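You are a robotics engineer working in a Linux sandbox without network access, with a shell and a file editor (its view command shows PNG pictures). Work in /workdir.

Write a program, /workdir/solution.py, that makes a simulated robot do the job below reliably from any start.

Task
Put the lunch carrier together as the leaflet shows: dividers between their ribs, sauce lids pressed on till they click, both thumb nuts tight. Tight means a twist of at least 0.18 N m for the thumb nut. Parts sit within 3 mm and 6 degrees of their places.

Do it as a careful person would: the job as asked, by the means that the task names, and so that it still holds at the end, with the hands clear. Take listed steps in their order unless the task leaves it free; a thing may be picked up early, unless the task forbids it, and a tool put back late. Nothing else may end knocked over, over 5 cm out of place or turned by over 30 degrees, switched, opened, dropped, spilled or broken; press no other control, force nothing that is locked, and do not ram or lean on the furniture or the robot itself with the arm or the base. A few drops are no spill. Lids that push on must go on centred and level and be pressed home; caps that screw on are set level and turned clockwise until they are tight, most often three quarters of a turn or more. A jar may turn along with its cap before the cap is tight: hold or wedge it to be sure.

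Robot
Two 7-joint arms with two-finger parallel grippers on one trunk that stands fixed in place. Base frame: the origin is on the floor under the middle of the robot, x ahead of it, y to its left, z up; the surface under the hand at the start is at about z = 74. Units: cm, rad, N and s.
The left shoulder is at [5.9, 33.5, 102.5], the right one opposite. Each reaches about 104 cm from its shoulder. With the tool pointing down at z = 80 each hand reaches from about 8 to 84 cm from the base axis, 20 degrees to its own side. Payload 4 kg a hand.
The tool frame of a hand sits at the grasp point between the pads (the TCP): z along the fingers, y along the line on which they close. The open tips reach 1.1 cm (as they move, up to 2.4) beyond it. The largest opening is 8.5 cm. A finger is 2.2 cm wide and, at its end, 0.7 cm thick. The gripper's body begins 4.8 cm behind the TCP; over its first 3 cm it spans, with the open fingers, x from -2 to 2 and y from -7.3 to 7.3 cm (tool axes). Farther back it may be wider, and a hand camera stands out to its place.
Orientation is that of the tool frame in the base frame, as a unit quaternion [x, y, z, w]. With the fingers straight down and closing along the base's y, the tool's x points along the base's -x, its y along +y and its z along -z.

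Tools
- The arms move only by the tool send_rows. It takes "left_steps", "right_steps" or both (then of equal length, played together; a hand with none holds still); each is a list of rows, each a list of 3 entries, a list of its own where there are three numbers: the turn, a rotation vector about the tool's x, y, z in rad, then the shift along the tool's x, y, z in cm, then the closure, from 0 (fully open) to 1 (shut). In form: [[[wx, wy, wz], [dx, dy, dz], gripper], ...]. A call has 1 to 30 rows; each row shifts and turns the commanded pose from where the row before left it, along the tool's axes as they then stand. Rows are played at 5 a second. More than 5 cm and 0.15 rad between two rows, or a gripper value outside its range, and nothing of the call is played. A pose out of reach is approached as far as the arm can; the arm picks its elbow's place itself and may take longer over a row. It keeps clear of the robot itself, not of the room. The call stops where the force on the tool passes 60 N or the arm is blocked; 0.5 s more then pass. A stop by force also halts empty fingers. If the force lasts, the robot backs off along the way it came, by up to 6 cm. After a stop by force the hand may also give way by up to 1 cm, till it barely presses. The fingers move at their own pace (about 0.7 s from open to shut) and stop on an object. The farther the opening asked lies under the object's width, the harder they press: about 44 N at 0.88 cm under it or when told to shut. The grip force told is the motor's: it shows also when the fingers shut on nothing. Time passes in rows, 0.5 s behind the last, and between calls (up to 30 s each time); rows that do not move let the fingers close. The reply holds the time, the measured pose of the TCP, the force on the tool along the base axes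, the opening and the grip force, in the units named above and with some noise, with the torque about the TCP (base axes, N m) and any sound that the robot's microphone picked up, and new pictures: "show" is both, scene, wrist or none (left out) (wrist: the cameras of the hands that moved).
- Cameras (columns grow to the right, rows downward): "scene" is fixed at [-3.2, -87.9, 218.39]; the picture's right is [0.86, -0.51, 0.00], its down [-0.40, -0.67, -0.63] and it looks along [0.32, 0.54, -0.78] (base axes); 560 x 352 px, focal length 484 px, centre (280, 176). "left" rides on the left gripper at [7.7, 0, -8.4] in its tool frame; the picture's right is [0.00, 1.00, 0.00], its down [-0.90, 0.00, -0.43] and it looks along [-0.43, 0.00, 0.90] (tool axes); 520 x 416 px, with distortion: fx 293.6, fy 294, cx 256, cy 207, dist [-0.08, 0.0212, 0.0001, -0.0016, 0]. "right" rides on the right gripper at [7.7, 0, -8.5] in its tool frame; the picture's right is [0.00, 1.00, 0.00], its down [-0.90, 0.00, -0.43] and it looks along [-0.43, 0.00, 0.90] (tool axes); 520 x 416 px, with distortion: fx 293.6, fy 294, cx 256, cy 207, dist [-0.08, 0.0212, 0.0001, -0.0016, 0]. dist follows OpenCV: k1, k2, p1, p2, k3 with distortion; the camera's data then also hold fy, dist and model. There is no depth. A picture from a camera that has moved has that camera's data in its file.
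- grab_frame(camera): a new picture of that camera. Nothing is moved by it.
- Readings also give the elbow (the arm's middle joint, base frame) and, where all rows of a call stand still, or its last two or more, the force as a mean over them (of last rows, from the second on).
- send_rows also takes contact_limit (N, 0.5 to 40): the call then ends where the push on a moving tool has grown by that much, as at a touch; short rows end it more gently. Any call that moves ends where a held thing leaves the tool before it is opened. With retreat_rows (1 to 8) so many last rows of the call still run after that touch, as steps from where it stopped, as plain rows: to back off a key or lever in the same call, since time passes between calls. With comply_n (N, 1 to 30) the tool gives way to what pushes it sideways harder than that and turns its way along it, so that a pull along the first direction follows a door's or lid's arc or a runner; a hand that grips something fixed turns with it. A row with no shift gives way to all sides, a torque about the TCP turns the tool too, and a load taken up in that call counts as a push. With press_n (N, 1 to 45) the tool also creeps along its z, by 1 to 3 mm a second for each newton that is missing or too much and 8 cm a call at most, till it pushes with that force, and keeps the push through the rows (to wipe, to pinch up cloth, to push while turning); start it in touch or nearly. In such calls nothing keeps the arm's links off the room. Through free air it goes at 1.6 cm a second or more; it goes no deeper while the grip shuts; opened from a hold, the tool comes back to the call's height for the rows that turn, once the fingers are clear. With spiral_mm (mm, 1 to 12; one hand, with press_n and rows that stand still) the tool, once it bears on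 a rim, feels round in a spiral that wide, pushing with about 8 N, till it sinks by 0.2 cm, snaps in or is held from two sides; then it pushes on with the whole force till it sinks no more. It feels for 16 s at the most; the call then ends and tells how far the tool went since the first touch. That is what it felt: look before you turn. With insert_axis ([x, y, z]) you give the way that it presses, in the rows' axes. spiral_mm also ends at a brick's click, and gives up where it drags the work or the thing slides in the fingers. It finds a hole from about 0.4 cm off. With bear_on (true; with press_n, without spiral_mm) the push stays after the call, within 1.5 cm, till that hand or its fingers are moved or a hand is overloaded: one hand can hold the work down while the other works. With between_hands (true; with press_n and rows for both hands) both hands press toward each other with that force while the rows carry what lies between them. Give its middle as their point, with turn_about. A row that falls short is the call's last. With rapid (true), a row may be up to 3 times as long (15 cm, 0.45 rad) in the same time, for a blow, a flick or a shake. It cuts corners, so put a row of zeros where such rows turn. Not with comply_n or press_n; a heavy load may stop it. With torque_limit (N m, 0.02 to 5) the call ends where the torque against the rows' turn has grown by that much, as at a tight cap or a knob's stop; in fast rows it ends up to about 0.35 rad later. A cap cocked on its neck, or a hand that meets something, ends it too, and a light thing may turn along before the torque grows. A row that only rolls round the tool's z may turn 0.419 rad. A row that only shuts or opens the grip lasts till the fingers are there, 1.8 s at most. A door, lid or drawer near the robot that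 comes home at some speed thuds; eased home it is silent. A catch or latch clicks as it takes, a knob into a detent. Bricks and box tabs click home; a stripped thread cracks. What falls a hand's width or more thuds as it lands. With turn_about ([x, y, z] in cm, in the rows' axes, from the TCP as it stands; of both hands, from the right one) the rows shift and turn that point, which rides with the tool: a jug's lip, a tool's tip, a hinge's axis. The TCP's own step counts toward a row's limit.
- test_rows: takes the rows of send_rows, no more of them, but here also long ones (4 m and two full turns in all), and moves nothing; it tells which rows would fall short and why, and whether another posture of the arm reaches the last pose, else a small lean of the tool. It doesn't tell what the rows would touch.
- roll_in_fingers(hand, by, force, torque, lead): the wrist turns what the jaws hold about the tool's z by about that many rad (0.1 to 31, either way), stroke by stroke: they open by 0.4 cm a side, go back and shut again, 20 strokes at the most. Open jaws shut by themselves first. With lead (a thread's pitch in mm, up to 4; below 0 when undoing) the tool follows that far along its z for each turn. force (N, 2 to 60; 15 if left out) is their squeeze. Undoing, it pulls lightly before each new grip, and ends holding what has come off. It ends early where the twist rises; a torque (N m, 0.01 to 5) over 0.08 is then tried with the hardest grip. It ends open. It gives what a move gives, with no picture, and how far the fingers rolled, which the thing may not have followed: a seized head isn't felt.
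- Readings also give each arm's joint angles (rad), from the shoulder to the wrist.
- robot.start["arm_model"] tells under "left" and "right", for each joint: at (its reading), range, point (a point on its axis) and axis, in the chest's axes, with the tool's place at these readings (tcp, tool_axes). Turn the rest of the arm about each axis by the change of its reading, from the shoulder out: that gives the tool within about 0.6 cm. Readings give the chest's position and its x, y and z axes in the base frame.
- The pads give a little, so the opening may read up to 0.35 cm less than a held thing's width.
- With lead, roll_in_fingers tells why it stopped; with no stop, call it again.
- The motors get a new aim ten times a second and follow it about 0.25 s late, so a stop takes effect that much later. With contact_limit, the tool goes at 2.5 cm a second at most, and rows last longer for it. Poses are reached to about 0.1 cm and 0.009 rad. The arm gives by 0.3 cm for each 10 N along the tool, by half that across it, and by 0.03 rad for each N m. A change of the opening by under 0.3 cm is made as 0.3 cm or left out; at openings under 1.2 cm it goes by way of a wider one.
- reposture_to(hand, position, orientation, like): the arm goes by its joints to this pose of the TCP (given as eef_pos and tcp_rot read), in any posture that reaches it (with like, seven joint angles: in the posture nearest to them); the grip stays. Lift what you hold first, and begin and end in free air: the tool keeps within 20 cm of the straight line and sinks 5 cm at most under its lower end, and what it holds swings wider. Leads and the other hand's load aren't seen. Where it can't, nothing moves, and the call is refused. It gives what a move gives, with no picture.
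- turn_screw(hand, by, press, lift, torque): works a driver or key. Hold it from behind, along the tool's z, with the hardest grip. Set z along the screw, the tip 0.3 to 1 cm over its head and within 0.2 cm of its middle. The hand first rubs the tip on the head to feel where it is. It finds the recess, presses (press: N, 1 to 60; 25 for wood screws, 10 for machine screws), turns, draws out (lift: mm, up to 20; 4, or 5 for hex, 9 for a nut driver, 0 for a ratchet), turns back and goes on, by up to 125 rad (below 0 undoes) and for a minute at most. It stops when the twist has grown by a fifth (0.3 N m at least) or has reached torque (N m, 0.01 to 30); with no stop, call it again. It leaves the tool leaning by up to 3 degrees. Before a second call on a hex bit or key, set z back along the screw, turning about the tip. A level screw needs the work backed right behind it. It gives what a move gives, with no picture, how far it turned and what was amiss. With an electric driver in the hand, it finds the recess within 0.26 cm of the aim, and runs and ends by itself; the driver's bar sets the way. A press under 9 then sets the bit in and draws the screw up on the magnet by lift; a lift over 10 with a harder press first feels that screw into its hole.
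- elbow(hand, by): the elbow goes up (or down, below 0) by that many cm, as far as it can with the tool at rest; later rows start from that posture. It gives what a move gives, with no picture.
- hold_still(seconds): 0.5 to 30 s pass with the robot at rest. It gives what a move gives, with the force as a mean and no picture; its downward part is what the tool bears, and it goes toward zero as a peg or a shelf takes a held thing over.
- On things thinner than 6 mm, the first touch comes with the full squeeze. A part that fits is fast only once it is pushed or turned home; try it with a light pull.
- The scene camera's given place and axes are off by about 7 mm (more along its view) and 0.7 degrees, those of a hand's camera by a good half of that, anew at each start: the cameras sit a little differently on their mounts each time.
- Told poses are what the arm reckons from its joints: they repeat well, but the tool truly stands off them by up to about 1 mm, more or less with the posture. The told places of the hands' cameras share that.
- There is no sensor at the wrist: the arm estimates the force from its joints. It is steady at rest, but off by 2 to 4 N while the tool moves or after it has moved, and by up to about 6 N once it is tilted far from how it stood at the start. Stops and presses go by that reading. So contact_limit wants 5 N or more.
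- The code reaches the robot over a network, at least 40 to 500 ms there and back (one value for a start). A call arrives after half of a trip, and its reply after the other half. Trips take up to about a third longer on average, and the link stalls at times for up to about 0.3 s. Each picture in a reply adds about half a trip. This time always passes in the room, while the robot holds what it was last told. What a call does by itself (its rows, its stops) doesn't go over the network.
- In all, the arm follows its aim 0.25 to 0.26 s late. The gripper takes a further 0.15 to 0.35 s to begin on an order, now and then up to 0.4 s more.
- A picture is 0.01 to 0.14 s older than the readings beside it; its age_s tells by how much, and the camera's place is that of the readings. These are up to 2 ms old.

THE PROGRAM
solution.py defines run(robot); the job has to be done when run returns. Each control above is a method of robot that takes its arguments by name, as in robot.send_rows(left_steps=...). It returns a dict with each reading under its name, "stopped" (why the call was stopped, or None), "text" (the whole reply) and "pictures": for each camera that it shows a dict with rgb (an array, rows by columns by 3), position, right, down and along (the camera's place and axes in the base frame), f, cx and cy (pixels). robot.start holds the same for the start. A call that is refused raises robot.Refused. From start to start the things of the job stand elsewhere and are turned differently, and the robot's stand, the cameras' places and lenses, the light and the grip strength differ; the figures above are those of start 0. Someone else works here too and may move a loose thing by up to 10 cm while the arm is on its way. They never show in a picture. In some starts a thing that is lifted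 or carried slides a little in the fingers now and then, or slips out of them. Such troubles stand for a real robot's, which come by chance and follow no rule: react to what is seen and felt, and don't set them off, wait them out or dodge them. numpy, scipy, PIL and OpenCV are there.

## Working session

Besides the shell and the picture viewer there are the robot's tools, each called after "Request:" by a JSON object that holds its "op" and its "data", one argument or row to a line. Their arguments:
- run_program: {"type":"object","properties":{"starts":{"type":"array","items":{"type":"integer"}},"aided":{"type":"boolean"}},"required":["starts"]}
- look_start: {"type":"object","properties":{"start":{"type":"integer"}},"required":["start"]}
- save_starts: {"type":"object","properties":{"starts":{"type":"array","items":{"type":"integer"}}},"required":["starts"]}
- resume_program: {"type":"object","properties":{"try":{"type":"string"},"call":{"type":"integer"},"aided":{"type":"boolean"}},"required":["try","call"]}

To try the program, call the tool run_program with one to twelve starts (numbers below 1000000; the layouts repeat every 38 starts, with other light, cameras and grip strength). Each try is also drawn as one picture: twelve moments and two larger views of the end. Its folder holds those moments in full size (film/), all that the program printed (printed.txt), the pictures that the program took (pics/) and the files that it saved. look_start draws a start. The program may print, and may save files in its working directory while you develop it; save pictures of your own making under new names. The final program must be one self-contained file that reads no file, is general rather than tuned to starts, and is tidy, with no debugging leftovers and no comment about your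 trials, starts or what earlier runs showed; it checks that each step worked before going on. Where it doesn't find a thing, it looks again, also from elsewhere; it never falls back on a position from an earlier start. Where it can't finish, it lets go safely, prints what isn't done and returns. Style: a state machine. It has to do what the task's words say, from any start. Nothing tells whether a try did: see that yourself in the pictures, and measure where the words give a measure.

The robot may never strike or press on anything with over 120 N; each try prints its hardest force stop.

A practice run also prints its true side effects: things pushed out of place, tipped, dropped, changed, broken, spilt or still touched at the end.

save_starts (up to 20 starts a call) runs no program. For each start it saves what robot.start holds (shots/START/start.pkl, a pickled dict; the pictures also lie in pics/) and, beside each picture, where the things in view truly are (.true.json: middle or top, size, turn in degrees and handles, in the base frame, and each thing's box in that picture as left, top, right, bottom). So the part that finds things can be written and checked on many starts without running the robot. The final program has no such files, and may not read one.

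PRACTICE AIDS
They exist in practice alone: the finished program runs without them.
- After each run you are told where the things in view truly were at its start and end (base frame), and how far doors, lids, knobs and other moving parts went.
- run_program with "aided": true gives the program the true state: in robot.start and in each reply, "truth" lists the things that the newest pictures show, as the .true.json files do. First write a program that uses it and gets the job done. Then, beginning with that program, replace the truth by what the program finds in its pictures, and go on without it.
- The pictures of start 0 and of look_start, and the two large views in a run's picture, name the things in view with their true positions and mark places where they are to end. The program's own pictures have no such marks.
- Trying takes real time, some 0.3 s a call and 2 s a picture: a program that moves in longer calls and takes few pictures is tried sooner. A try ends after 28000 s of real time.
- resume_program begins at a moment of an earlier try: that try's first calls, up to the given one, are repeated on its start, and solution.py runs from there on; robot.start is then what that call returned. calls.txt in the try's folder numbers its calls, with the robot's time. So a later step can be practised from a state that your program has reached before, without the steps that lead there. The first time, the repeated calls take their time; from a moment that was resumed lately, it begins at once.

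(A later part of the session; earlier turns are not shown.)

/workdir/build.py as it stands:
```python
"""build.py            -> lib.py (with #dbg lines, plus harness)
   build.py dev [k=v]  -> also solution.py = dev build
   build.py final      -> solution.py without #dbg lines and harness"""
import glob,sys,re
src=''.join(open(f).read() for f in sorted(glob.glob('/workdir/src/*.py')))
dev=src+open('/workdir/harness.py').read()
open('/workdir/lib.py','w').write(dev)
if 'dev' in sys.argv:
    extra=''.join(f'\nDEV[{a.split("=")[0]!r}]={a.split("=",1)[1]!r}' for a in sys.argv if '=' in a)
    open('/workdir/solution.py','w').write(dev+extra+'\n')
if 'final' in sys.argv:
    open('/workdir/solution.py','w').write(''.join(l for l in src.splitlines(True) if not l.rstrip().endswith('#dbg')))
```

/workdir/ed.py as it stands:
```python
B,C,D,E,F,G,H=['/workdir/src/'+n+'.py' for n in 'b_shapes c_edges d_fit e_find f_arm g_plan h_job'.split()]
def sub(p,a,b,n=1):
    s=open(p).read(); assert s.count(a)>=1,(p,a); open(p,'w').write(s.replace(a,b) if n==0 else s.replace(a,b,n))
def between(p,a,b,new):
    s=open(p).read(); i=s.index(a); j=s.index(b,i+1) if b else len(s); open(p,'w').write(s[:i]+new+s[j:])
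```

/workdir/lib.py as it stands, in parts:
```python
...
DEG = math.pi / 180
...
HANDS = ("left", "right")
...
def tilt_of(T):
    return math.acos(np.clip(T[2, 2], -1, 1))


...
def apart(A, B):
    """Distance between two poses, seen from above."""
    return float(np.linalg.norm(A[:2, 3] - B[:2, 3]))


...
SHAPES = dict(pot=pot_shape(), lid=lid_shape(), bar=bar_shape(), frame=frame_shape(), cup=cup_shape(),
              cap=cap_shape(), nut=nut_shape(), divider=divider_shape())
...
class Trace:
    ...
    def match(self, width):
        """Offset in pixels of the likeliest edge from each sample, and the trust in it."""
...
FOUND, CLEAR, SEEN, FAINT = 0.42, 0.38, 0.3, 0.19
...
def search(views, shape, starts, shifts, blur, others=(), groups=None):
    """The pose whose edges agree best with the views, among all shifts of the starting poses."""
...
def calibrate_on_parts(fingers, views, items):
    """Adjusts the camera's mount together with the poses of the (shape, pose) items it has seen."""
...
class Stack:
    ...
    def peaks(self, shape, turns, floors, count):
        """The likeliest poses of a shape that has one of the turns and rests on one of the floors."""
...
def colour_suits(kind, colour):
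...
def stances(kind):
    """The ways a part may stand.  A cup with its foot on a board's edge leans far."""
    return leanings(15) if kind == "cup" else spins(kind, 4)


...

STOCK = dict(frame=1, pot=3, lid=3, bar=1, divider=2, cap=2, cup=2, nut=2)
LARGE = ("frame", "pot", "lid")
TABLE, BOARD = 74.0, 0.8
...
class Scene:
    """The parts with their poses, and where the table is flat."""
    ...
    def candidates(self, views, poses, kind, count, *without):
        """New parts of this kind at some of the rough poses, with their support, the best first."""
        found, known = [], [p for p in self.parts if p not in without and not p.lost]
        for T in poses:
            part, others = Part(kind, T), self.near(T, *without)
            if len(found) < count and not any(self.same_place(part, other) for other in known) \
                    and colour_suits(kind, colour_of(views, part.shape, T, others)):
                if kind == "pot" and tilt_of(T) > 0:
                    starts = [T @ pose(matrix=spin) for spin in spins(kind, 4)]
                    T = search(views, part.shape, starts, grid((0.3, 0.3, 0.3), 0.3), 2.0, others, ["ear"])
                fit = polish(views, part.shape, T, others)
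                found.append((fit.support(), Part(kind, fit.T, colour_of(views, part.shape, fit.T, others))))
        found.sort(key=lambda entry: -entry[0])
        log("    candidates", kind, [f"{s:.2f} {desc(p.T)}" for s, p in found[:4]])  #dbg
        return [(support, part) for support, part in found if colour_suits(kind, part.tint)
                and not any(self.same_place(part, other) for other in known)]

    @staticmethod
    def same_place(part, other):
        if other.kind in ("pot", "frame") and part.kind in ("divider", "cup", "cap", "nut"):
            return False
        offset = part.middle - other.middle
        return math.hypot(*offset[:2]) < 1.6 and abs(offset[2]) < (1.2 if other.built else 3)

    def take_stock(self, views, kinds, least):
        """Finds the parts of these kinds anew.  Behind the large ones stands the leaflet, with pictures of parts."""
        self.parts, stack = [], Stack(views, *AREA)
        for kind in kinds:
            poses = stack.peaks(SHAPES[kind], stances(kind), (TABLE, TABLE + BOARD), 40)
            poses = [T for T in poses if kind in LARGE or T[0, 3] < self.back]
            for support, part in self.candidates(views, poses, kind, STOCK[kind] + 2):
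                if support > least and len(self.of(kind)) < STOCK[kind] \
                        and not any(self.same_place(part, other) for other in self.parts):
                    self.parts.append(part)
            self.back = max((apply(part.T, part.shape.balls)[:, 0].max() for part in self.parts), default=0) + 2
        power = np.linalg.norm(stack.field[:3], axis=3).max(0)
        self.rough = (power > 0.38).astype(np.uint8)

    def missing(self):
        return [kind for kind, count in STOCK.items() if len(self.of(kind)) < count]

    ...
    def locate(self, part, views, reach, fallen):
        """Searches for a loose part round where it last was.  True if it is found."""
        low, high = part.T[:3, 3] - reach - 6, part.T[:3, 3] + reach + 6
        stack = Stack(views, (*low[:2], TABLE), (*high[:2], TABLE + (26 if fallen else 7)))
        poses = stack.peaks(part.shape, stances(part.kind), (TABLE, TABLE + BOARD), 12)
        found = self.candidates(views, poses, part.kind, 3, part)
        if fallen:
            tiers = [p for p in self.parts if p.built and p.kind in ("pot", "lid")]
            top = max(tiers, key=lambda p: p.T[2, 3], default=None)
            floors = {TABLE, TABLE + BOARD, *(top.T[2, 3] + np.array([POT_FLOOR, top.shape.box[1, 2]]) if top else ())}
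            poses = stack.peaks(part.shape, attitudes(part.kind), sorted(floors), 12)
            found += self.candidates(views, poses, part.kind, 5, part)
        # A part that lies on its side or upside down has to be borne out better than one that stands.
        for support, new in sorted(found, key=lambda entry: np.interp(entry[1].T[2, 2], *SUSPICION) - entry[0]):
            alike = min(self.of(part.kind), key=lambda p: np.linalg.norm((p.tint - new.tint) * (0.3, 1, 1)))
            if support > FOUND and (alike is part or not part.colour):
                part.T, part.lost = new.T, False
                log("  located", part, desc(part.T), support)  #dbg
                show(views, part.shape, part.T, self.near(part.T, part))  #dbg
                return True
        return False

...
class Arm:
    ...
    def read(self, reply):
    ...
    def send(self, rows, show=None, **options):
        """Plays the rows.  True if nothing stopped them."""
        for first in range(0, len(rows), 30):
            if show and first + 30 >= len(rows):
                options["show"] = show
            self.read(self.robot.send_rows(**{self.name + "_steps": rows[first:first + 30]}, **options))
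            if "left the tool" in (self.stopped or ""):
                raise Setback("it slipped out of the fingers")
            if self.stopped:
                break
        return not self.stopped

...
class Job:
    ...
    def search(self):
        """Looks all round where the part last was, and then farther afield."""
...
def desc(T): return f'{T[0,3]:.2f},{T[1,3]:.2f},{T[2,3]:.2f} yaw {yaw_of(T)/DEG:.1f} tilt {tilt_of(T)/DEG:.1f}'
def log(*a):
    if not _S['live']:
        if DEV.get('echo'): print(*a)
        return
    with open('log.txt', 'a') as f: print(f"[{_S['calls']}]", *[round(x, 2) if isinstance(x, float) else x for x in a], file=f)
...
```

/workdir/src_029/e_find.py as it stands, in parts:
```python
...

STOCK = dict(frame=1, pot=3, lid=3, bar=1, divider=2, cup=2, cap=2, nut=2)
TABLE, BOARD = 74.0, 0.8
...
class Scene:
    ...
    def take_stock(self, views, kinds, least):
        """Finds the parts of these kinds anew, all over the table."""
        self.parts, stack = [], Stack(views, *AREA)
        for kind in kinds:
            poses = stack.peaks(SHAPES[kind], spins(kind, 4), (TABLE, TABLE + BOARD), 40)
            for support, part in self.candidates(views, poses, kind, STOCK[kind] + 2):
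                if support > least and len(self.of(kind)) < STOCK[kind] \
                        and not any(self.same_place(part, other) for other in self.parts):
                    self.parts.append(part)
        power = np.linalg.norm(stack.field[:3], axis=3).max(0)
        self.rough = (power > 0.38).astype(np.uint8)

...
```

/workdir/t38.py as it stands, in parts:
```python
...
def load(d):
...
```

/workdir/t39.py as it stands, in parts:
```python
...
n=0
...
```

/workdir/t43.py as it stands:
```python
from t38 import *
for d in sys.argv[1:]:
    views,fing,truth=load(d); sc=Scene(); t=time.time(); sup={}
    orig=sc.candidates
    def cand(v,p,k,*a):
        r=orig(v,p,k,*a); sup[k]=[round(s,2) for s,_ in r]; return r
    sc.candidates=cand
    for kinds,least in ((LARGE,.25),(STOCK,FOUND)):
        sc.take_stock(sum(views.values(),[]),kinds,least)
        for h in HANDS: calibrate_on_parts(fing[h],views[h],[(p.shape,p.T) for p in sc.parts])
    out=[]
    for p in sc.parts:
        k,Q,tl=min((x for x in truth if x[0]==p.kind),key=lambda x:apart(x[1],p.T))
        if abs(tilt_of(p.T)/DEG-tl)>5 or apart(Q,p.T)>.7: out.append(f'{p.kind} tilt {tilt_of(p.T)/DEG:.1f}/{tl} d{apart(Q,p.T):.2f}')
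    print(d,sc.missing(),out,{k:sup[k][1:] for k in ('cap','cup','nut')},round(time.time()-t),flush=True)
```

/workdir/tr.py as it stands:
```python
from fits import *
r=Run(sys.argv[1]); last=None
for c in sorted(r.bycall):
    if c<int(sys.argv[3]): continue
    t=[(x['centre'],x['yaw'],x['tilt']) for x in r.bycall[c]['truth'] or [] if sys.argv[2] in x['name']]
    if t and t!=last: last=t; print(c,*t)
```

```bash
cd /workdir && export OMP_NUM_THREADS=1; python - <<'E'
from ed import *
sub(E,"divider=2, cap=2, cup=2, nut=2","divider=2, cup=2, cap=2, nut=2")
E
python build.py >/dev/null; L=$(ls -d runs/029_start* runs/028_start* runs/026_start* runs/027_start* | cut -c6-); A=$(echo "$L" | head -24); B=$(echo "$L" | tail -24); (timeout 570 python t43.py $A > /tmp/a.txt &  timeout 570 python t43.py $B > /tmp/b.txt; wait); cat /tmp/a.txt /tmp/b.txt > /tmp/c.txt; wc -l /tmp/c.txt; grep -v "\[\] \[\]" /tmp/c.txt | cut -c1-150; python - <<'E'
import re,ast
R=[ast.literal_eval(re.search(r'\{.*\}',l)[0]) for l in open('/tmp/c.txt')]
for k in ('cap','cup','nut'): print(k,sorted(r[k][0] for r in R)[:5],sorted((r[k]+[0])[1] for r in R)[-5:])
E
```

```text
48 /tmp/c.txt
026_start44 [] ['nut tilt 6.4/0 d0.17'] {'cap': [0.6], 'cup': [0.56, 0.31, 0.28], 'nut': [0.79, 0.14]} 12
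026_start46 [] ['nut tilt 5.5/0 d0.16'] {'cap': [0.59, 0.18], 'cup': [0.65, 0.36, 0.26], 'nut': [0.69, 0.34]} 12
026_start53 ['lid'] ['cap tilt 5.4/0 d0.16'] {'cap': [0.67], 'cup': [0.76, 0.41, 0.33], 'nut': [0.85, 0.4, 0.31]} 16
026_start58 [] ['cap tilt 5.1/0 d0.07'] {'cap': [0.67], 'cup': [0.6, 0.41, 0.31], 'nut': [0.84, 0.37]} 13
026_start64 [] ['cap tilt 5.2/0 d0.08'] {'cap': [0.66], 'cup': [0.68, 0.39, 0.33], 'nut': [0.81, 0.38]} 18
026_start72 [] ['nut tilt 7.1/0 d0.26', 'nut tilt 6.8/0 d0.17'] {'cap': [0.55, 0.16], 'cup': [0.47, 0.31, 0.27], 'nut': [0.64, 0.39, 0.31]} 17
026_start73 [] ['nut tilt 5.9/0 d0.20', 'nut tilt 5.7/0 d0.13'] {'cap': [0.64], 'cup': [0.63, 0.33, 0.32], 'nut': [0.68, 0.48]} 20
027_start116 [] ['cap tilt 6.2/0 d0.08'] {'cap': [0.64], 'cup': [0.66, 0.38, 0.34], 'nut': [0.71, 0.47, 0.23]} 19
028_start108 [] ['cap tilt 5.5/0 d0.11'] {'cap': [0.66, 0.16], 'cup': [0.73, 0.39, 0.34], 'nut': [0.72, 0.42, 0.15]} 13
028_start112 ['divider'] ['cap tilt 5.5/0 d0.09', 'nut tilt 6.0/0 d0.04'] {'cap': [0.64], 'cup': [0.55, 0.35, 0.34], 'nut': [0.72, 0.34]} 13
029_start82 [] ['nut tilt 7.8/0 d0.19'] {'cap': [0.57], 'cup': [0.51, 0.3, 0.29], 'nut': [0.7, 0.27]} 17
029_start85 [] ['cap tilt 10.6/0 d0.25'] {'cap': [0.6], 'cup': [0.56, 0.41, 0.32], 'nut': [0.82]} 20
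029_start91 [] ['cap tilt 5.4/0 d0.10'] {'cap': [0.63, 0.2, 0.12], 'cup': [0.59, 0.36, 0.3], 'nut': [0.8, 0.39, 0.32]} 19
029_start94 ['divider'] ['nut tilt 5.6/0 d0.21'] {'cap': [0.61], 'cup': [0.66, 0.38, 0.32], 'nut': [0.68, 0.29]} 18
cap [0.55, 0.57, 0.57, 0.57, 0.58] [0.19, 0.2, 0.2, 0.21, 0.27]
cup [0.47, 0.51, 0.53, 0.54, 0.55] [0.4, 0.4, 0.41, 0.41, 0.41]
nut [0.64, 0.68, 0.68, 0.69, 0.7] [0.44, 0.46, 0.47, 0.47, 0.48]
```

```bash
cd /workdir && export OMP_NUM_THREADS=1; for r in 026_start53 028_start112; do awk '/ site /{exit} /candidates (lid|divider)/' runs/$r/log.txt | sed -E "s/yaw [-0-9.]+ //g; s/tilt /t/g; s/ +candidates//" | cut -c1-170; done; grep -c . /dev/null; grep -H " site " runs/02[46789]_start*/log.txt | sed -E 's/runs\///; s/\/log.txt:/ /' | awk '{if (substr($2,2)+0>40) print $1,$2}'
```

```text
[30] lid ['0.51 72.80,-25.13,74.36 t1.8', '0.30 72.38,-11.13,74.40 t2.0', '0.29 58.74,-11.22,74.26 t2.8', '0.12 51.50,-28.18,73.86 t4.4']
[30] lid ['0.82 72.66,-25.09,74.73 t0.3', '0.76 72.66,-10.58,74.75 t0.6', '0.34 58.82,-11.26,74.46 t3.1', '0.22 69.62,28.56,73.75 t2.8']
[30] divider ['0.71 62.14,-25.07,74.73 t0.4', '0.69 56.64,-25.06,74.75 t0.6']
[52] lid ['0.80 72.66,-25.08,74.73 t0.4', '0.74 58.86,-10.57,74.76 t0.3', '0.74 72.66,-10.57,74.74 t0.6', '0.16 68.64,9.92,73.13 t5.1']
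[52] lid ['0.81 72.65,-25.09,74.73 t0.4', '0.74 72.67,-10.59,74.74 t0.6', '0.32 58.83,-11.25,74.37 t1.8', '0.16 68.64,9.92,73.13 t5.2']
[52] divider ['0.77 62.15,-25.07,74.75 t0.2', '0.71 56.65,-25.05,74.74 t0.3']
[72] lid ['0.80 72.65,-25.09,74.75 t0.3', '0.77 72.67,-10.58,74.74 t0.6', '0.77 58.87,-10.56,74.77 t0.4', '0.14 51.38,-24.40,74.98 t3.7']
[72] lid ['0.80 72.65,-25.09,74.74 t0.3', '0.77 72.67,-10.57,74.73 t0.6', '0.77 58.86,-10.56,74.76 t0.4', '0.13 51.38,-24.40,74.98 t3.7']
[72] divider ['0.71 62.15,-25.07,74.75 t0.2', '0.68 56.64,-25.06,74.76 t0.5']
[30] lid ['0.47 58.64,-16.72,74.78 t1.1', '0.46 72.42,-16.61,74.85 t1.1', '0.46 72.51,-31.06,74.81 t1.0', '0.15 87.38,-11.25,73.17 t0.3']
[30] lid ['0.71 58.65,-16.70,74.77 t0.6', '0.70 72.47,-16.61,74.73 t0.9', '0.68 72.56,-31.15,74.73 t0.4', '0.16 87.06,-11.26,73.72 t1.2']
[30] divider ['0.54 61.98,-31.17,74.76 t1.2', '0.41 56.63,-31.19,75.28 t2.5']
[52] lid ['0.68 58.65,-16.69,74.76 t1.0', '0.68 72.46,-16.61,74.73 t0.8', '0.66 72.55,-31.11,74.76 t0.7', '0.13 86.91,-11.16,73.95 t2.2']
[52] lid ['0.68 58.65,-16.69,74.77 t1.0', '0.68 72.46,-16.61,74.74 t0.8', '0.66 72.54,-31.12,74.76 t0.6', '0.13 86.90,-11.17,73.98 t2.2']
[52] divider ['0.59 62.05,-31.17,74.77 t0.4', '0.57 56.61,-31.20,74.80 t1.2']
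0
024_start23 [52]
024_start9 [52]
026_start53 [72]
026_start72 [52]
028_start112 [52]
029_start94 [52]
```

```bash
cd /workdir && export OMP_NUM_THREADS=1; python - <<'E'
from ed import *
sub(E,'''        found.sort(key=lambda entry: -entry[0])
        log("    candidates", kind, [f"{s:.2f} {desc(p.T)}" for s, p in found[:4]])  #dbg
        return [(support, part) for support, part in found if colour_suits(kind, part.tint)
                and not any(self.same_place(part, other) for other in known)]
''','''        log("    candidates", kind, [f"{s:.2f} {desc(p.T)}" for s, p in sorted(found, key=lambda e: -e[0])[:4]])  #dbg
        return [(support, part) for support, part in found if colour_suits(kind, part.tint)
                and not any(self.same_place(part, other) for other in known)]

    def standing(self, views, stack, kind, count, *without):
        """The candidates on the table and on the boards.  The leaflet at the back has pictures of small parts."""
        found = []
        for floor in (TABLE, TABLE + BOARD):
            poses = stack.peaks(SHAPES[kind], stances(kind), [floor], 40)
            poses = [T for T in poses if kind in LARGE or T[0, 3] < self.back + 4]
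            found += self.candidates(views, poses, kind, count, *without)
        return sorted(found, key=lambda entry: -entry[0])
''')
sub(E,'''"""New parts of this kind at some of the rough poses, with their support, the best first."""''','''"""New parts of this kind at the first of the rough poses that suit it, each with its support."""''')
sub(E,'''        """Finds the parts of these kinds anew.  Behind the large ones stands the leaflet, with pictures of parts."""
''','''        """Finds the parts of these kinds anew, all over the table."""
''')
sub(E,'''            poses = stack.peaks(SHAPES[kind], stances(kind), (TABLE, TABLE + BOARD), 40)
            poses = [T for T in poses if kind in LARGE or T[0, 3] < self.back]
            for support, part in self.candidates(views, poses, kind, STOCK[kind] + 2):
''','''            for support, part in self.standing(views, stack, kind, STOCK[kind] + 2):
''')
sub(E,'''        poses = stack.peaks(part.shape, stances(part.kind), (TABLE, TABLE + BOARD), 12)
        found = self.candidates(views, poses, part.kind, 3, part)
''','''        found = self.standing(views, stack, part.kind, 3, part)
''')
E
python build.py >/dev/null; cat > t43.py <<'E'
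from t38 import *
for d in sys.argv[1:]:
    views,fing,truth=load(d); sc=Scene(); t=time.time(); sup={}
    orig=sc.standing
    def cand(v,s,k,*a):
        r=orig(v,s,k,*a); o=[]
        for e in r:
            if not any(sc.same_place(e[1],q[1]) for q in o): o.append(e)
        sup[k]=([round(s,2) for s,_ in o]+[0,0,0])[STOCK[k]-1:STOCK[k]+1]; return r
    sc.standing=cand
    for kinds,least in ((LARGE,.25),(STOCK,FOUND)):
        sc.take_stock(sum(views.values(),[]),kinds,least)
        for h in HANDS: calibrate_on_parts(fing[h],views[h],[(p.shape,p.T) for p in sc.parts])
    out=[]
    for p in sc.parts:
        k,Q,tl=min((x for x in truth if x[0]==p.kind),key=lambda x:apart(x[1],p.T))
        if abs(tilt_of(p.T)/DEG-tl)>8 or apart(Q,p.T)>.7: out.append(f'{p.kind} tilt {tilt_of(p.T)/DEG:.1f}/{tl} d{apart(Q,p.T):.2f}')
    print(d,sc.missing(),out,sup,round(time.time()-t),flush=True)
E
cat > t43s.py <<'E'
import re,ast
L=open('/tmp/a.txt').readlines()+open('/tmp/b.txt').readlines()
print(len(L)); print(''.join(l.split('{')[0]+'\n' for l in L if '[] []' not in l))
R=[(ast.literal_eval(re.search(r'\{.*\}',l)[0]),l.split()[0]) for l in L]
for k in R[0][0]: print(k,sorted((r[k][0],n[:3]+'/'+n[9:]) for r,n in R)[:4],sorted(r[k][1] for r,n in R)[-4:])
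print(max(int(l.split()[-1]) for l in L))
E
L=$(ls -d runs/029_start* runs/028_start* runs/026_start* runs/027_start* runs/024_start* | cut -c6-); A=$(echo "$L" | head -30); B=$(echo "$L" | tail -30); (python t43.py $A > /tmp/a.txt &  python t43.py $B > /tmp/b.txt; wait); python t43s.py
```

```text
Still running in the background as job /tmp/bash_jobs.1000/48a6769d955f (pid 10099).
```

```bash
cat /tmp/bash_jobs.1000/48a6769d955f/stdout /tmp/bash_jobs.1000/48a6769d955f/stderr
```

```text
60
024_start27 [] ['cap tilt 9.7/0 d0.06'] 
028_start112 ['divider'] [] 
029_start85 [] ['cap tilt 10.6/0 d0.25'] 

frame [(0.56, '024/24'), (0.58, '028/90'), (0.59, '024/28'), (0.59, '029/82')] [0.26, 0.26, 0.27, 0.29]
pot [(0.54, '026/44'), (0.54, '029/82'), (0.58, '027/125'), (0.58, '028/113')] [0.21, 0.22, 0.22, 0.23]
lid [(0.56, '026/72'), (0.57, '026/73'), (0.57, '029/82'), (0.58, '024/9')] [0.3, 0.31, 0.31, 0.38]
bar [(0.47, '026/72'), (0.5, '024/9'), (0.52, '024/16'), (0.52, '026/46')] [0.31, 0.33, 0.34, 0.35]
divider [(0.41, '028/112'), (0.44, '029/94'), (0.45, '028/90'), (0.46, '024/9')] [0, 0, 0, 0.22]
cup [(0.47, '024/9'), (0.5, '026/72'), (0.51, '029/82'), (0.53, '027/121')] [0.41, 0.41, 0.42, 0.48]
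cap [(0.55, '026/72'), (0.57, '028/106'), (0.57, '029/82'), (0.58, '024/13')] [0.22, 0.23, 0.25, 0.27]
nut [(0.63, '026/72'), (0.67, '024/16'), (0.68, '026/73'), (0.68, '029/94')] [0.5, 0.51, 0.51, 0.53]
28
```

```bash
cd /workdir && export OMP_NUM_THREADS=1; grep -n "\.bottom" src/*.py; grep -h "0.48\]" /tmp/a.txt /tmp/b.txt | grep -E "'cup': \[[0-9.]+, 0.4[2-9]\]" | cut -c1-260; python - <<'E'
import glob,re,math
lo=[];fa=[]
for d in sorted(glob.glob('/workdir/runs/02[46789]_start*')):
    last=None
    for l in open(d+'/log.txt'):
        if ' site ' in l: break
        if 'candidates cup' in l: last=l
    e=re.findall(r"'([\d.]+) [\d.-]+,[\d.-]+,([\d.]+) yaw \S+ tilt ([\d.]+)'",last)
    for i,(s,z,t) in enumerate(e):
        b=float(z)-1.85*math.sin(math.radians(float(t)))
        (lo if i<2 else fa).append((round(b,2),float(s)))
print(sorted(lo)[:8]); print(sorted(fa)[-12:])
E
```

```text
024_start27 [] ['cap tilt 9.7/0 d0.06'] {'frame': [0.76, 0.17], 'pot': [0.75, 0.14], 'lid': [0.71, 0.31], 'bar': [0.6, 0.21], 'divider': [0.57, 0], 'cup': [0.73, 0.48], 'cap': [0.65, 0], 'nut': [0.89, 0.41]} 26
[(73.53, 0.68), (73.73, 0.7), (73.8, 0.47), (73.82, 0.61), (73.83, 0.67), (73.85, 0.63), (73.85, 0.66), (73.86, 0.65)]
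[(73.8, 0.32), (73.84, 0.28), (73.84, 0.37), (73.88, 0.29), (73.9, 0.3), (73.91, 0.3), (73.91, 0.33), (73.93, 0.28), (74.01, 0.26), (74.39, 0.41), (75.08, 0.43), (75.8, 0.36)]
```

```bash
cd /workdir && export OMP_NUM_THREADS=1; python tr.py 029_start81 "frame" 500 | head; python tr.py 029_start81 "nut" 500 | head; sed -n '/^\[5[4-9][0-9]\]\|^\[60[0-2]\]/p' runs/029_start81/moves.txt | sed -E 's/send_rows //; s/stopped in row/STOP/' | cut -c1-135 | awk 'NR<=7 || NR>22'
```

```text
500 ([52.2, 8.1, 83.8], -46.0, 0)
531 ([52.1, 8.1, 83.8], -46.0, 0)
627 ([52.8, 7.7, 83.8], -47.0, 0)
629 ([52.9, 7.7, 83.8], -47.0, 0)
500 ([50.4, -24.5, 75.6], 178.0, 0) ([56.8, 3.3, 93.0], 56.0, 0)
510 ([50.4, -24.5, 79.1], 177.0, 1) ([56.8, 3.3, 93.0], 56.0, 0)
512 ([45.9, 2.8, 99.1], -156.0, 1) ([56.8, 3.3, 93.0], 56.0, 0)
514 ([47.5, 12.8, 95.2], -156.0, 1) ([56.8, 3.3, 93.0], 56.0, 0)
531 ([47.5, 12.9, 93.0], -143.0, 0) ([56.6, 3.3, 93.0], 55.0, 0)
627 ([48.3, 12.5, 93.0], 102.0, 0) ([57.3, 2.9, 92.9], -137.0, 0)
629 ([48.4, 12.5, 93.0], 104.0, 0) ([57.4, 2.9, 92.9], -137.0, 0)
[540] left 30 {} [45.86, 19.01, 106.06] F [0.4, 0.6, -2.9] T [-0.27, 0.12, -0.26] gap 4.39 0.0  | 
[541] left 14 {} [47.05, 13.64, 96.58] F [0.5, -3.2, -1.6] T [0.12, -0.15, -0.11] gap 4.39 0.1  | 
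[542] left 5 {'contact_limit': 8} [47.05, 13.58, 94.39] F [0.1, -0.7, -1.3] T [-0.04, -0.03, -0.28] gap 4.39 0.0  | 
[543] left 2 {} [47.05, 13.6, 94.41] F [0.3, -0.4, -1.5] T [-0.06, -0.05, -0.28] gap 2.56 26.7  | 
[544] right 2 {} [56.61, 3.43, 101.12] F [-0.3, -0.1, -2.1] T [-0.02, 0.07, 0.16] gap 4.39 0.1  | 
[545] right 5 {} [56.66, 3.46, 97.2] F [-1.5, -0.2, -1.0] T [0.05, -0.16, 0.17] gap 4.39 0.1  | 
[546] right 5 {'contact_limit': 8} [56.63, 3.42, 95.14] F [-1.5, 0.7, 0.5] T [0.2, 0.06, 0.04] gap 4.39 0.2  | 
[562] right 10 {} [56.62, 3.48, 95.13] F [-1.0, -0.2, -0.1] T [0.13, 0.05, 0.12] gap 3.44 0.0  | 
[563] right 2 {} [56.63, 3.38, 95.13] F [1.5, -1.7, -0.4] T [0.17, 0.06, 0.14] gap 2.56 26.7  | 
[564] right 18 {'torque_limit': 0.3204} [56.56, 3.42, 95.12] F [-0.1, -0.2, 0.1] T [-0.23, 0.14, 0.02] gap 2.45 27.1 STOP 14 (right han
[565] right 9 {} [56.59, 3.34, 95.09] F [-1.5, -0.4, -0.3] T [0.01, -0.03, 0.19] gap 3.44 0.0  | 
[566] right 2 {} [56.58, 3.36, 95.11] F [-1.0, 0.6, 0.0] T [-0.07, 0.0, 0.18] gap 2.56 26.4  | 
[567] right 3 {} [56.57, 3.35, 95.1] F [-0.2, -1.2, -0.5] T [-0.07, 0.23, 0.33] gap 2.59 26.3  | 
[568] right 3 {} [56.56, 3.35, 95.1] F [0.3, 0.2, -1.0] T [-0.11, 0.27, 0.36] gap 2.59 27.0  | 
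[569] right 3 {} [56.56, 3.35, 95.1] F [0.3, -0.8, 0.3] T [0.13, 0.1, 0.24] gap 2.59 26.7  | 
[570] right 3 {} [56.55, 3.35, 95.1] F [-0.2, 0.6, -1.4] T [0.08, 0.15, 0.35] gap 2.56 26.8  | 
[571] right 3 {} [56.54, 3.36, 95.1] F [-1.7, 0.7, -0.2] T [-0.1, -0.03, 0.2] gap 2.56 26.9  | 
[572] right 3 {} [56.55, 3.35, 95.1] F [-0.8, 0.0, 0.4] T [0.09, 0.03, 0.24] gap 2.52 26.7  | 
[573] right 3 {} [56.54, 3.36, 95.1] F [-1.0, 0.6, -0.8] T [0.09, 0.03, 0.08] gap 2.48 26.3  | 
[574] right 3 {} [56.55, 3.35, 95.1] F [-0.1, 0.6, -0.1] T [0.04, 0.04, -0.06] gap 2.45 26.9  | 
[575] right 3 {} [56.51, 3.38, 95.12] F [-0.9, 0.9, -0.4] T [-0.13, -0.02, 0.35] gap 2.39 26.7  | 
[576] right 3 {} [56.57, 3.34, 95.1] F [-1.7, -1.8, 0.6] T [-0.03, 0.04, 0.49] gap 2.45 27.3  | 
[577] right 2 {} [56.58, 3.37, 95.15] F [-0.6, 0.3, -0.9] T [0.08, -0.01, 0.22] gap 3.37 0.0  | 
[578] right 2 {} [56.57, 3.34, 95.18] F [-1.3, -0.4, -0.7] T [-0.09, -0.01, 0.29] gap 2.48 26.9  | 
[579] right 3 {} [56.56, 3.33, 95.18] F [-0.4, -0.1, -0.9] T [-0.12, 0.09, 0.58] gap 2.52 27.0  | 
[580] right 2 {} [56.6, 3.42, 95.14] F [0.0, 0.7, -0.6] T [-0.13, 0.11, 0.13] gap 3.4 0.1  | 
[581] right 2 {} [56.6, 3.42, 95.15] F [0.0, 0.7, -0.6] T [-0.11, 0.09, 0.13] gap 4.39 0.0  | 
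[582] right 30 {} [57.05, 2.98, 98.43] F [0.4, 0.7, 1.1] T [0.02, 0.19, 0.0] gap 4.39 0.0  | 
[583] right 7 {} [57.16, 2.81, 96.42] F [0.2, 0.2, 0.6] T [-0.09, 0.2, 0.22] gap 4.39 0.1  | 
[584] right 5 {'contact_limit': 8} [57.21, 2.99, 94.35] F [0.7, 1.7, 0.4] T [-0.3, 0.26, 0.2] gap 4.39 0.0  | 
[585] right 2 {} [57.13, 2.86, 94.47] F [-2.1, -1.6, 2.4] T [-0.35, 0.24, 0.24] gap 2.59 26.8  | 
[586] left 2 {} [47.06, 13.65, 94.45] F [0.4, -1.1, -2.6] T [-0.12, -0.04, -0.22] gap 4.48 0.0  | 
[587] left 30 {} [47.48, 12.98, 99.36] F [1.7, 0.3, 0.1] T [0.07, 0.19, 0.02] gap 4.48 0.1  | 
[588] left 3 {} [47.49, 12.89, 97.29] F [2.0, -1.4, 1.2] T [0.14, 0.21, 0.02] gap 4.48 0.1  | 
[589] left 5 {'contact_limit': 8} [47.47, 12.98, 95.15] F [1.2, -2.2, -0.5] T [0.24, 0.09, -0.03] gap 4.48 0.1  | 
[590] left 7 {} [47.5, 13.0, 95.2] F [3.6, -0.7, -1.3] T [0.07, 0.43, -0.19] gap 3.37 0.0  | 
[591] left 2 {} [47.48, 13.3, 95.26] F [2.2, 3.5, 0.4] T [0.27, 0.43, -0.13] gap 2.56 27.3  | 
[592] left 18 {'torque_limit': 0.3276} [47.47, 13.34, 95.24] F [0.9, 1.3, -1.5] T [-0.39, -0.09, -0.1] gap 2.56 26.3 STOP 6 (left hand)
[593] left 6 {} [47.49, 13.31, 95.3] F [0.9, -1.6, -2.3] T [0.14, 0.01, -0.13] gap 3.4 0.0  | 
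[594] left 2 {} [47.5, 13.25, 95.32] F [0.4, -3.9, -1.5] T [0.17, -0.01, -0.15] gap 2.48 26.7  | 
[595] left 3 {} [47.5, 13.3, 95.31] F [-0.2, -2.7, -0.5] T [0.19, 0.02, -0.14] gap 2.48 27.1  | 
[596] left 3 {} [47.5, 13.37, 95.3] F [0.8, -1.0, 1.6] T [-0.02, 0.15, -0.15] gap 2.48 27.2  | 
[597] left 3 {} [47.5, 13.41, 95.3] F [1.3, -0.5, 1.0] T [0.12, 0.08, -0.13] gap 2.48 26.8  | 
[598] left 3 {} [47.53, 13.47, 95.31] F [-0.9, -0.3, 1.3] T [0.16, 0.05, 0.01] gap 2.48 27.0  | 
[599] left 3 {} [47.53, 13.55, 95.31] F [0.4, 0.9, 0.6] T [0.19, 0.14, -0.01] gap 2.48 26.2  | 
[600] left 3 {} [47.57, 13.61, 95.3] F [-0.2, 1.3, -0.3] T [0.39, 0.02, 0.05] gap 2.48 27.1  | 
[601] left 3 {} [47.56, 13.67, 95.31] F [0.4, 3.4, 1.0] T [0.19, -0.07, 0.03] gap 2.48 26.0  | 
[602] left 3 {} [47.57, 13.72, 95.31] F [0.6, 4.4, 1.3] T [0.14, -0.07, -0.01] gap 2.48 26.7  | 
```

```bash
cd /workdir && cat > tw3.py <<'E'
import sys,glob,re,math
for d in sorted(sum((glob.glob(f'runs/{r}_start*') for r in sys.argv[1:]),[])):
    mv={}
    for l in open(d+'/moves.txt'):
        m=re.match(r'\[(\d+)\] \w+ (\w+) .*? \[([\d.-]+), ([\d.-]+), ([\d.-]+)\] F \[([\d.-]+), ([\d.-]+), ([\d.-]+)\].* gap ([\d.-]+) ([\d.-]+)',l)
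        if m: mv[int(m[1])]=[float(x) for x in m.groups()[2:]]
    st=[(int(m[1]),m[2]) for m in re.finditer(r'\[(\d+)\] STATE (\w+)',open(d+'/log.txt').read())]
    out=[]
    for (a,s),(b,_) in zip(st,st[1:]):
        if s=='tighten':
            p=mv[a]; ds=[math.hypot(mv[c][0]-p[0],mv[c][1]-p[1]) for c in range(a+1,b+1)]
            F=max(math.hypot(*mv[c][3:5]) for c in range(a+1,b+1))
            out.append(f'{ds[1]:.2f}/{max(ds):.2f}/{F:.0f}')
    print(d[5:],round(mv[b-1][7]) if out else '',' '.join(out))
E
python tw3.py 028 029
```

```text
028_start106 38 0.06/0.13/3 0.19/0.29/6 0.12/0.39/6
028_start107 40 0.12/0.16/4 0.03/0.17/5 0.01/0.24/3
028_start108 24 0.09/0.22/3 0.11/0.27/3 0.03/0.26/4
028_start109 39 0.05/0.21/4 0.09/0.23/4 0.01/0.19/4
028_start112 40 0.07/0.18/3 0.25/0.79/7 0.09/0.10/2
028_start113 31 0.13/0.13/5 0.08/0.20/4 0.01/0.13/4
028_start76 28 0.10/0.16/4 0.12/0.40/6 0.29/0.43/6 0.10/0.58/4
028_start77 28 0.11/0.16/4 0.08/0.09/4 0.07/0.36/5
028_start78 23 0.05/0.21/5 0.06/0.21/5 0.32/0.71/6 0.03/0.25/4 0.05/0.19/4 0.05/0.44/6
028_start79 34 0.07/0.15/5 0.14/0.33/4 0.02/0.33/4
028_start86 24 0.21/0.21/4 0.04/0.06/2 0.10/0.16/2
028_start90 26 0.01/0.19/5 0.03/0.10/3 0.06/0.20/4
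029_start102 38 0.02/0.17/3 0.12/0.26/3 0.27/0.27/5
029_start110 28 0.07/0.14/2 0.07/0.16/4 0.08/0.10/3
029_start111 40 0.04/0.14/6 0.28/0.30/3 0.06/0.11/5
029_start80 37 0.00/0.11/3 0.05/0.11/5 0.05/0.11/4
029_start81 26 0.06/0.13/4 0.32/0.83/7 0.21/0.64/7 0.07/0.14/4
029_start82 40 0.04/0.12/5 0.10/0.22/3 0.12/0.12/4
029_start84 41 0.11/0.18/3 0.05/0.24/4 0.05/0.10/3
029_start85 25 0.07/0.28/7 0.25/0.37/4 0.02/0.06/3
029_start87 31 0.03/0.21/5 0.08/0.19/3 0.05/0.17/4
029_start91 28 0.12/0.14/4 0.26/0.69/6 0.29/0.29/5
029_start94 30 0.09/0.17/4 0.11/0.19/5 0.01/0.04/3
029_start98 30 0.11/0.22/3 0.02/0.14/3 0.05/0.16/2
```

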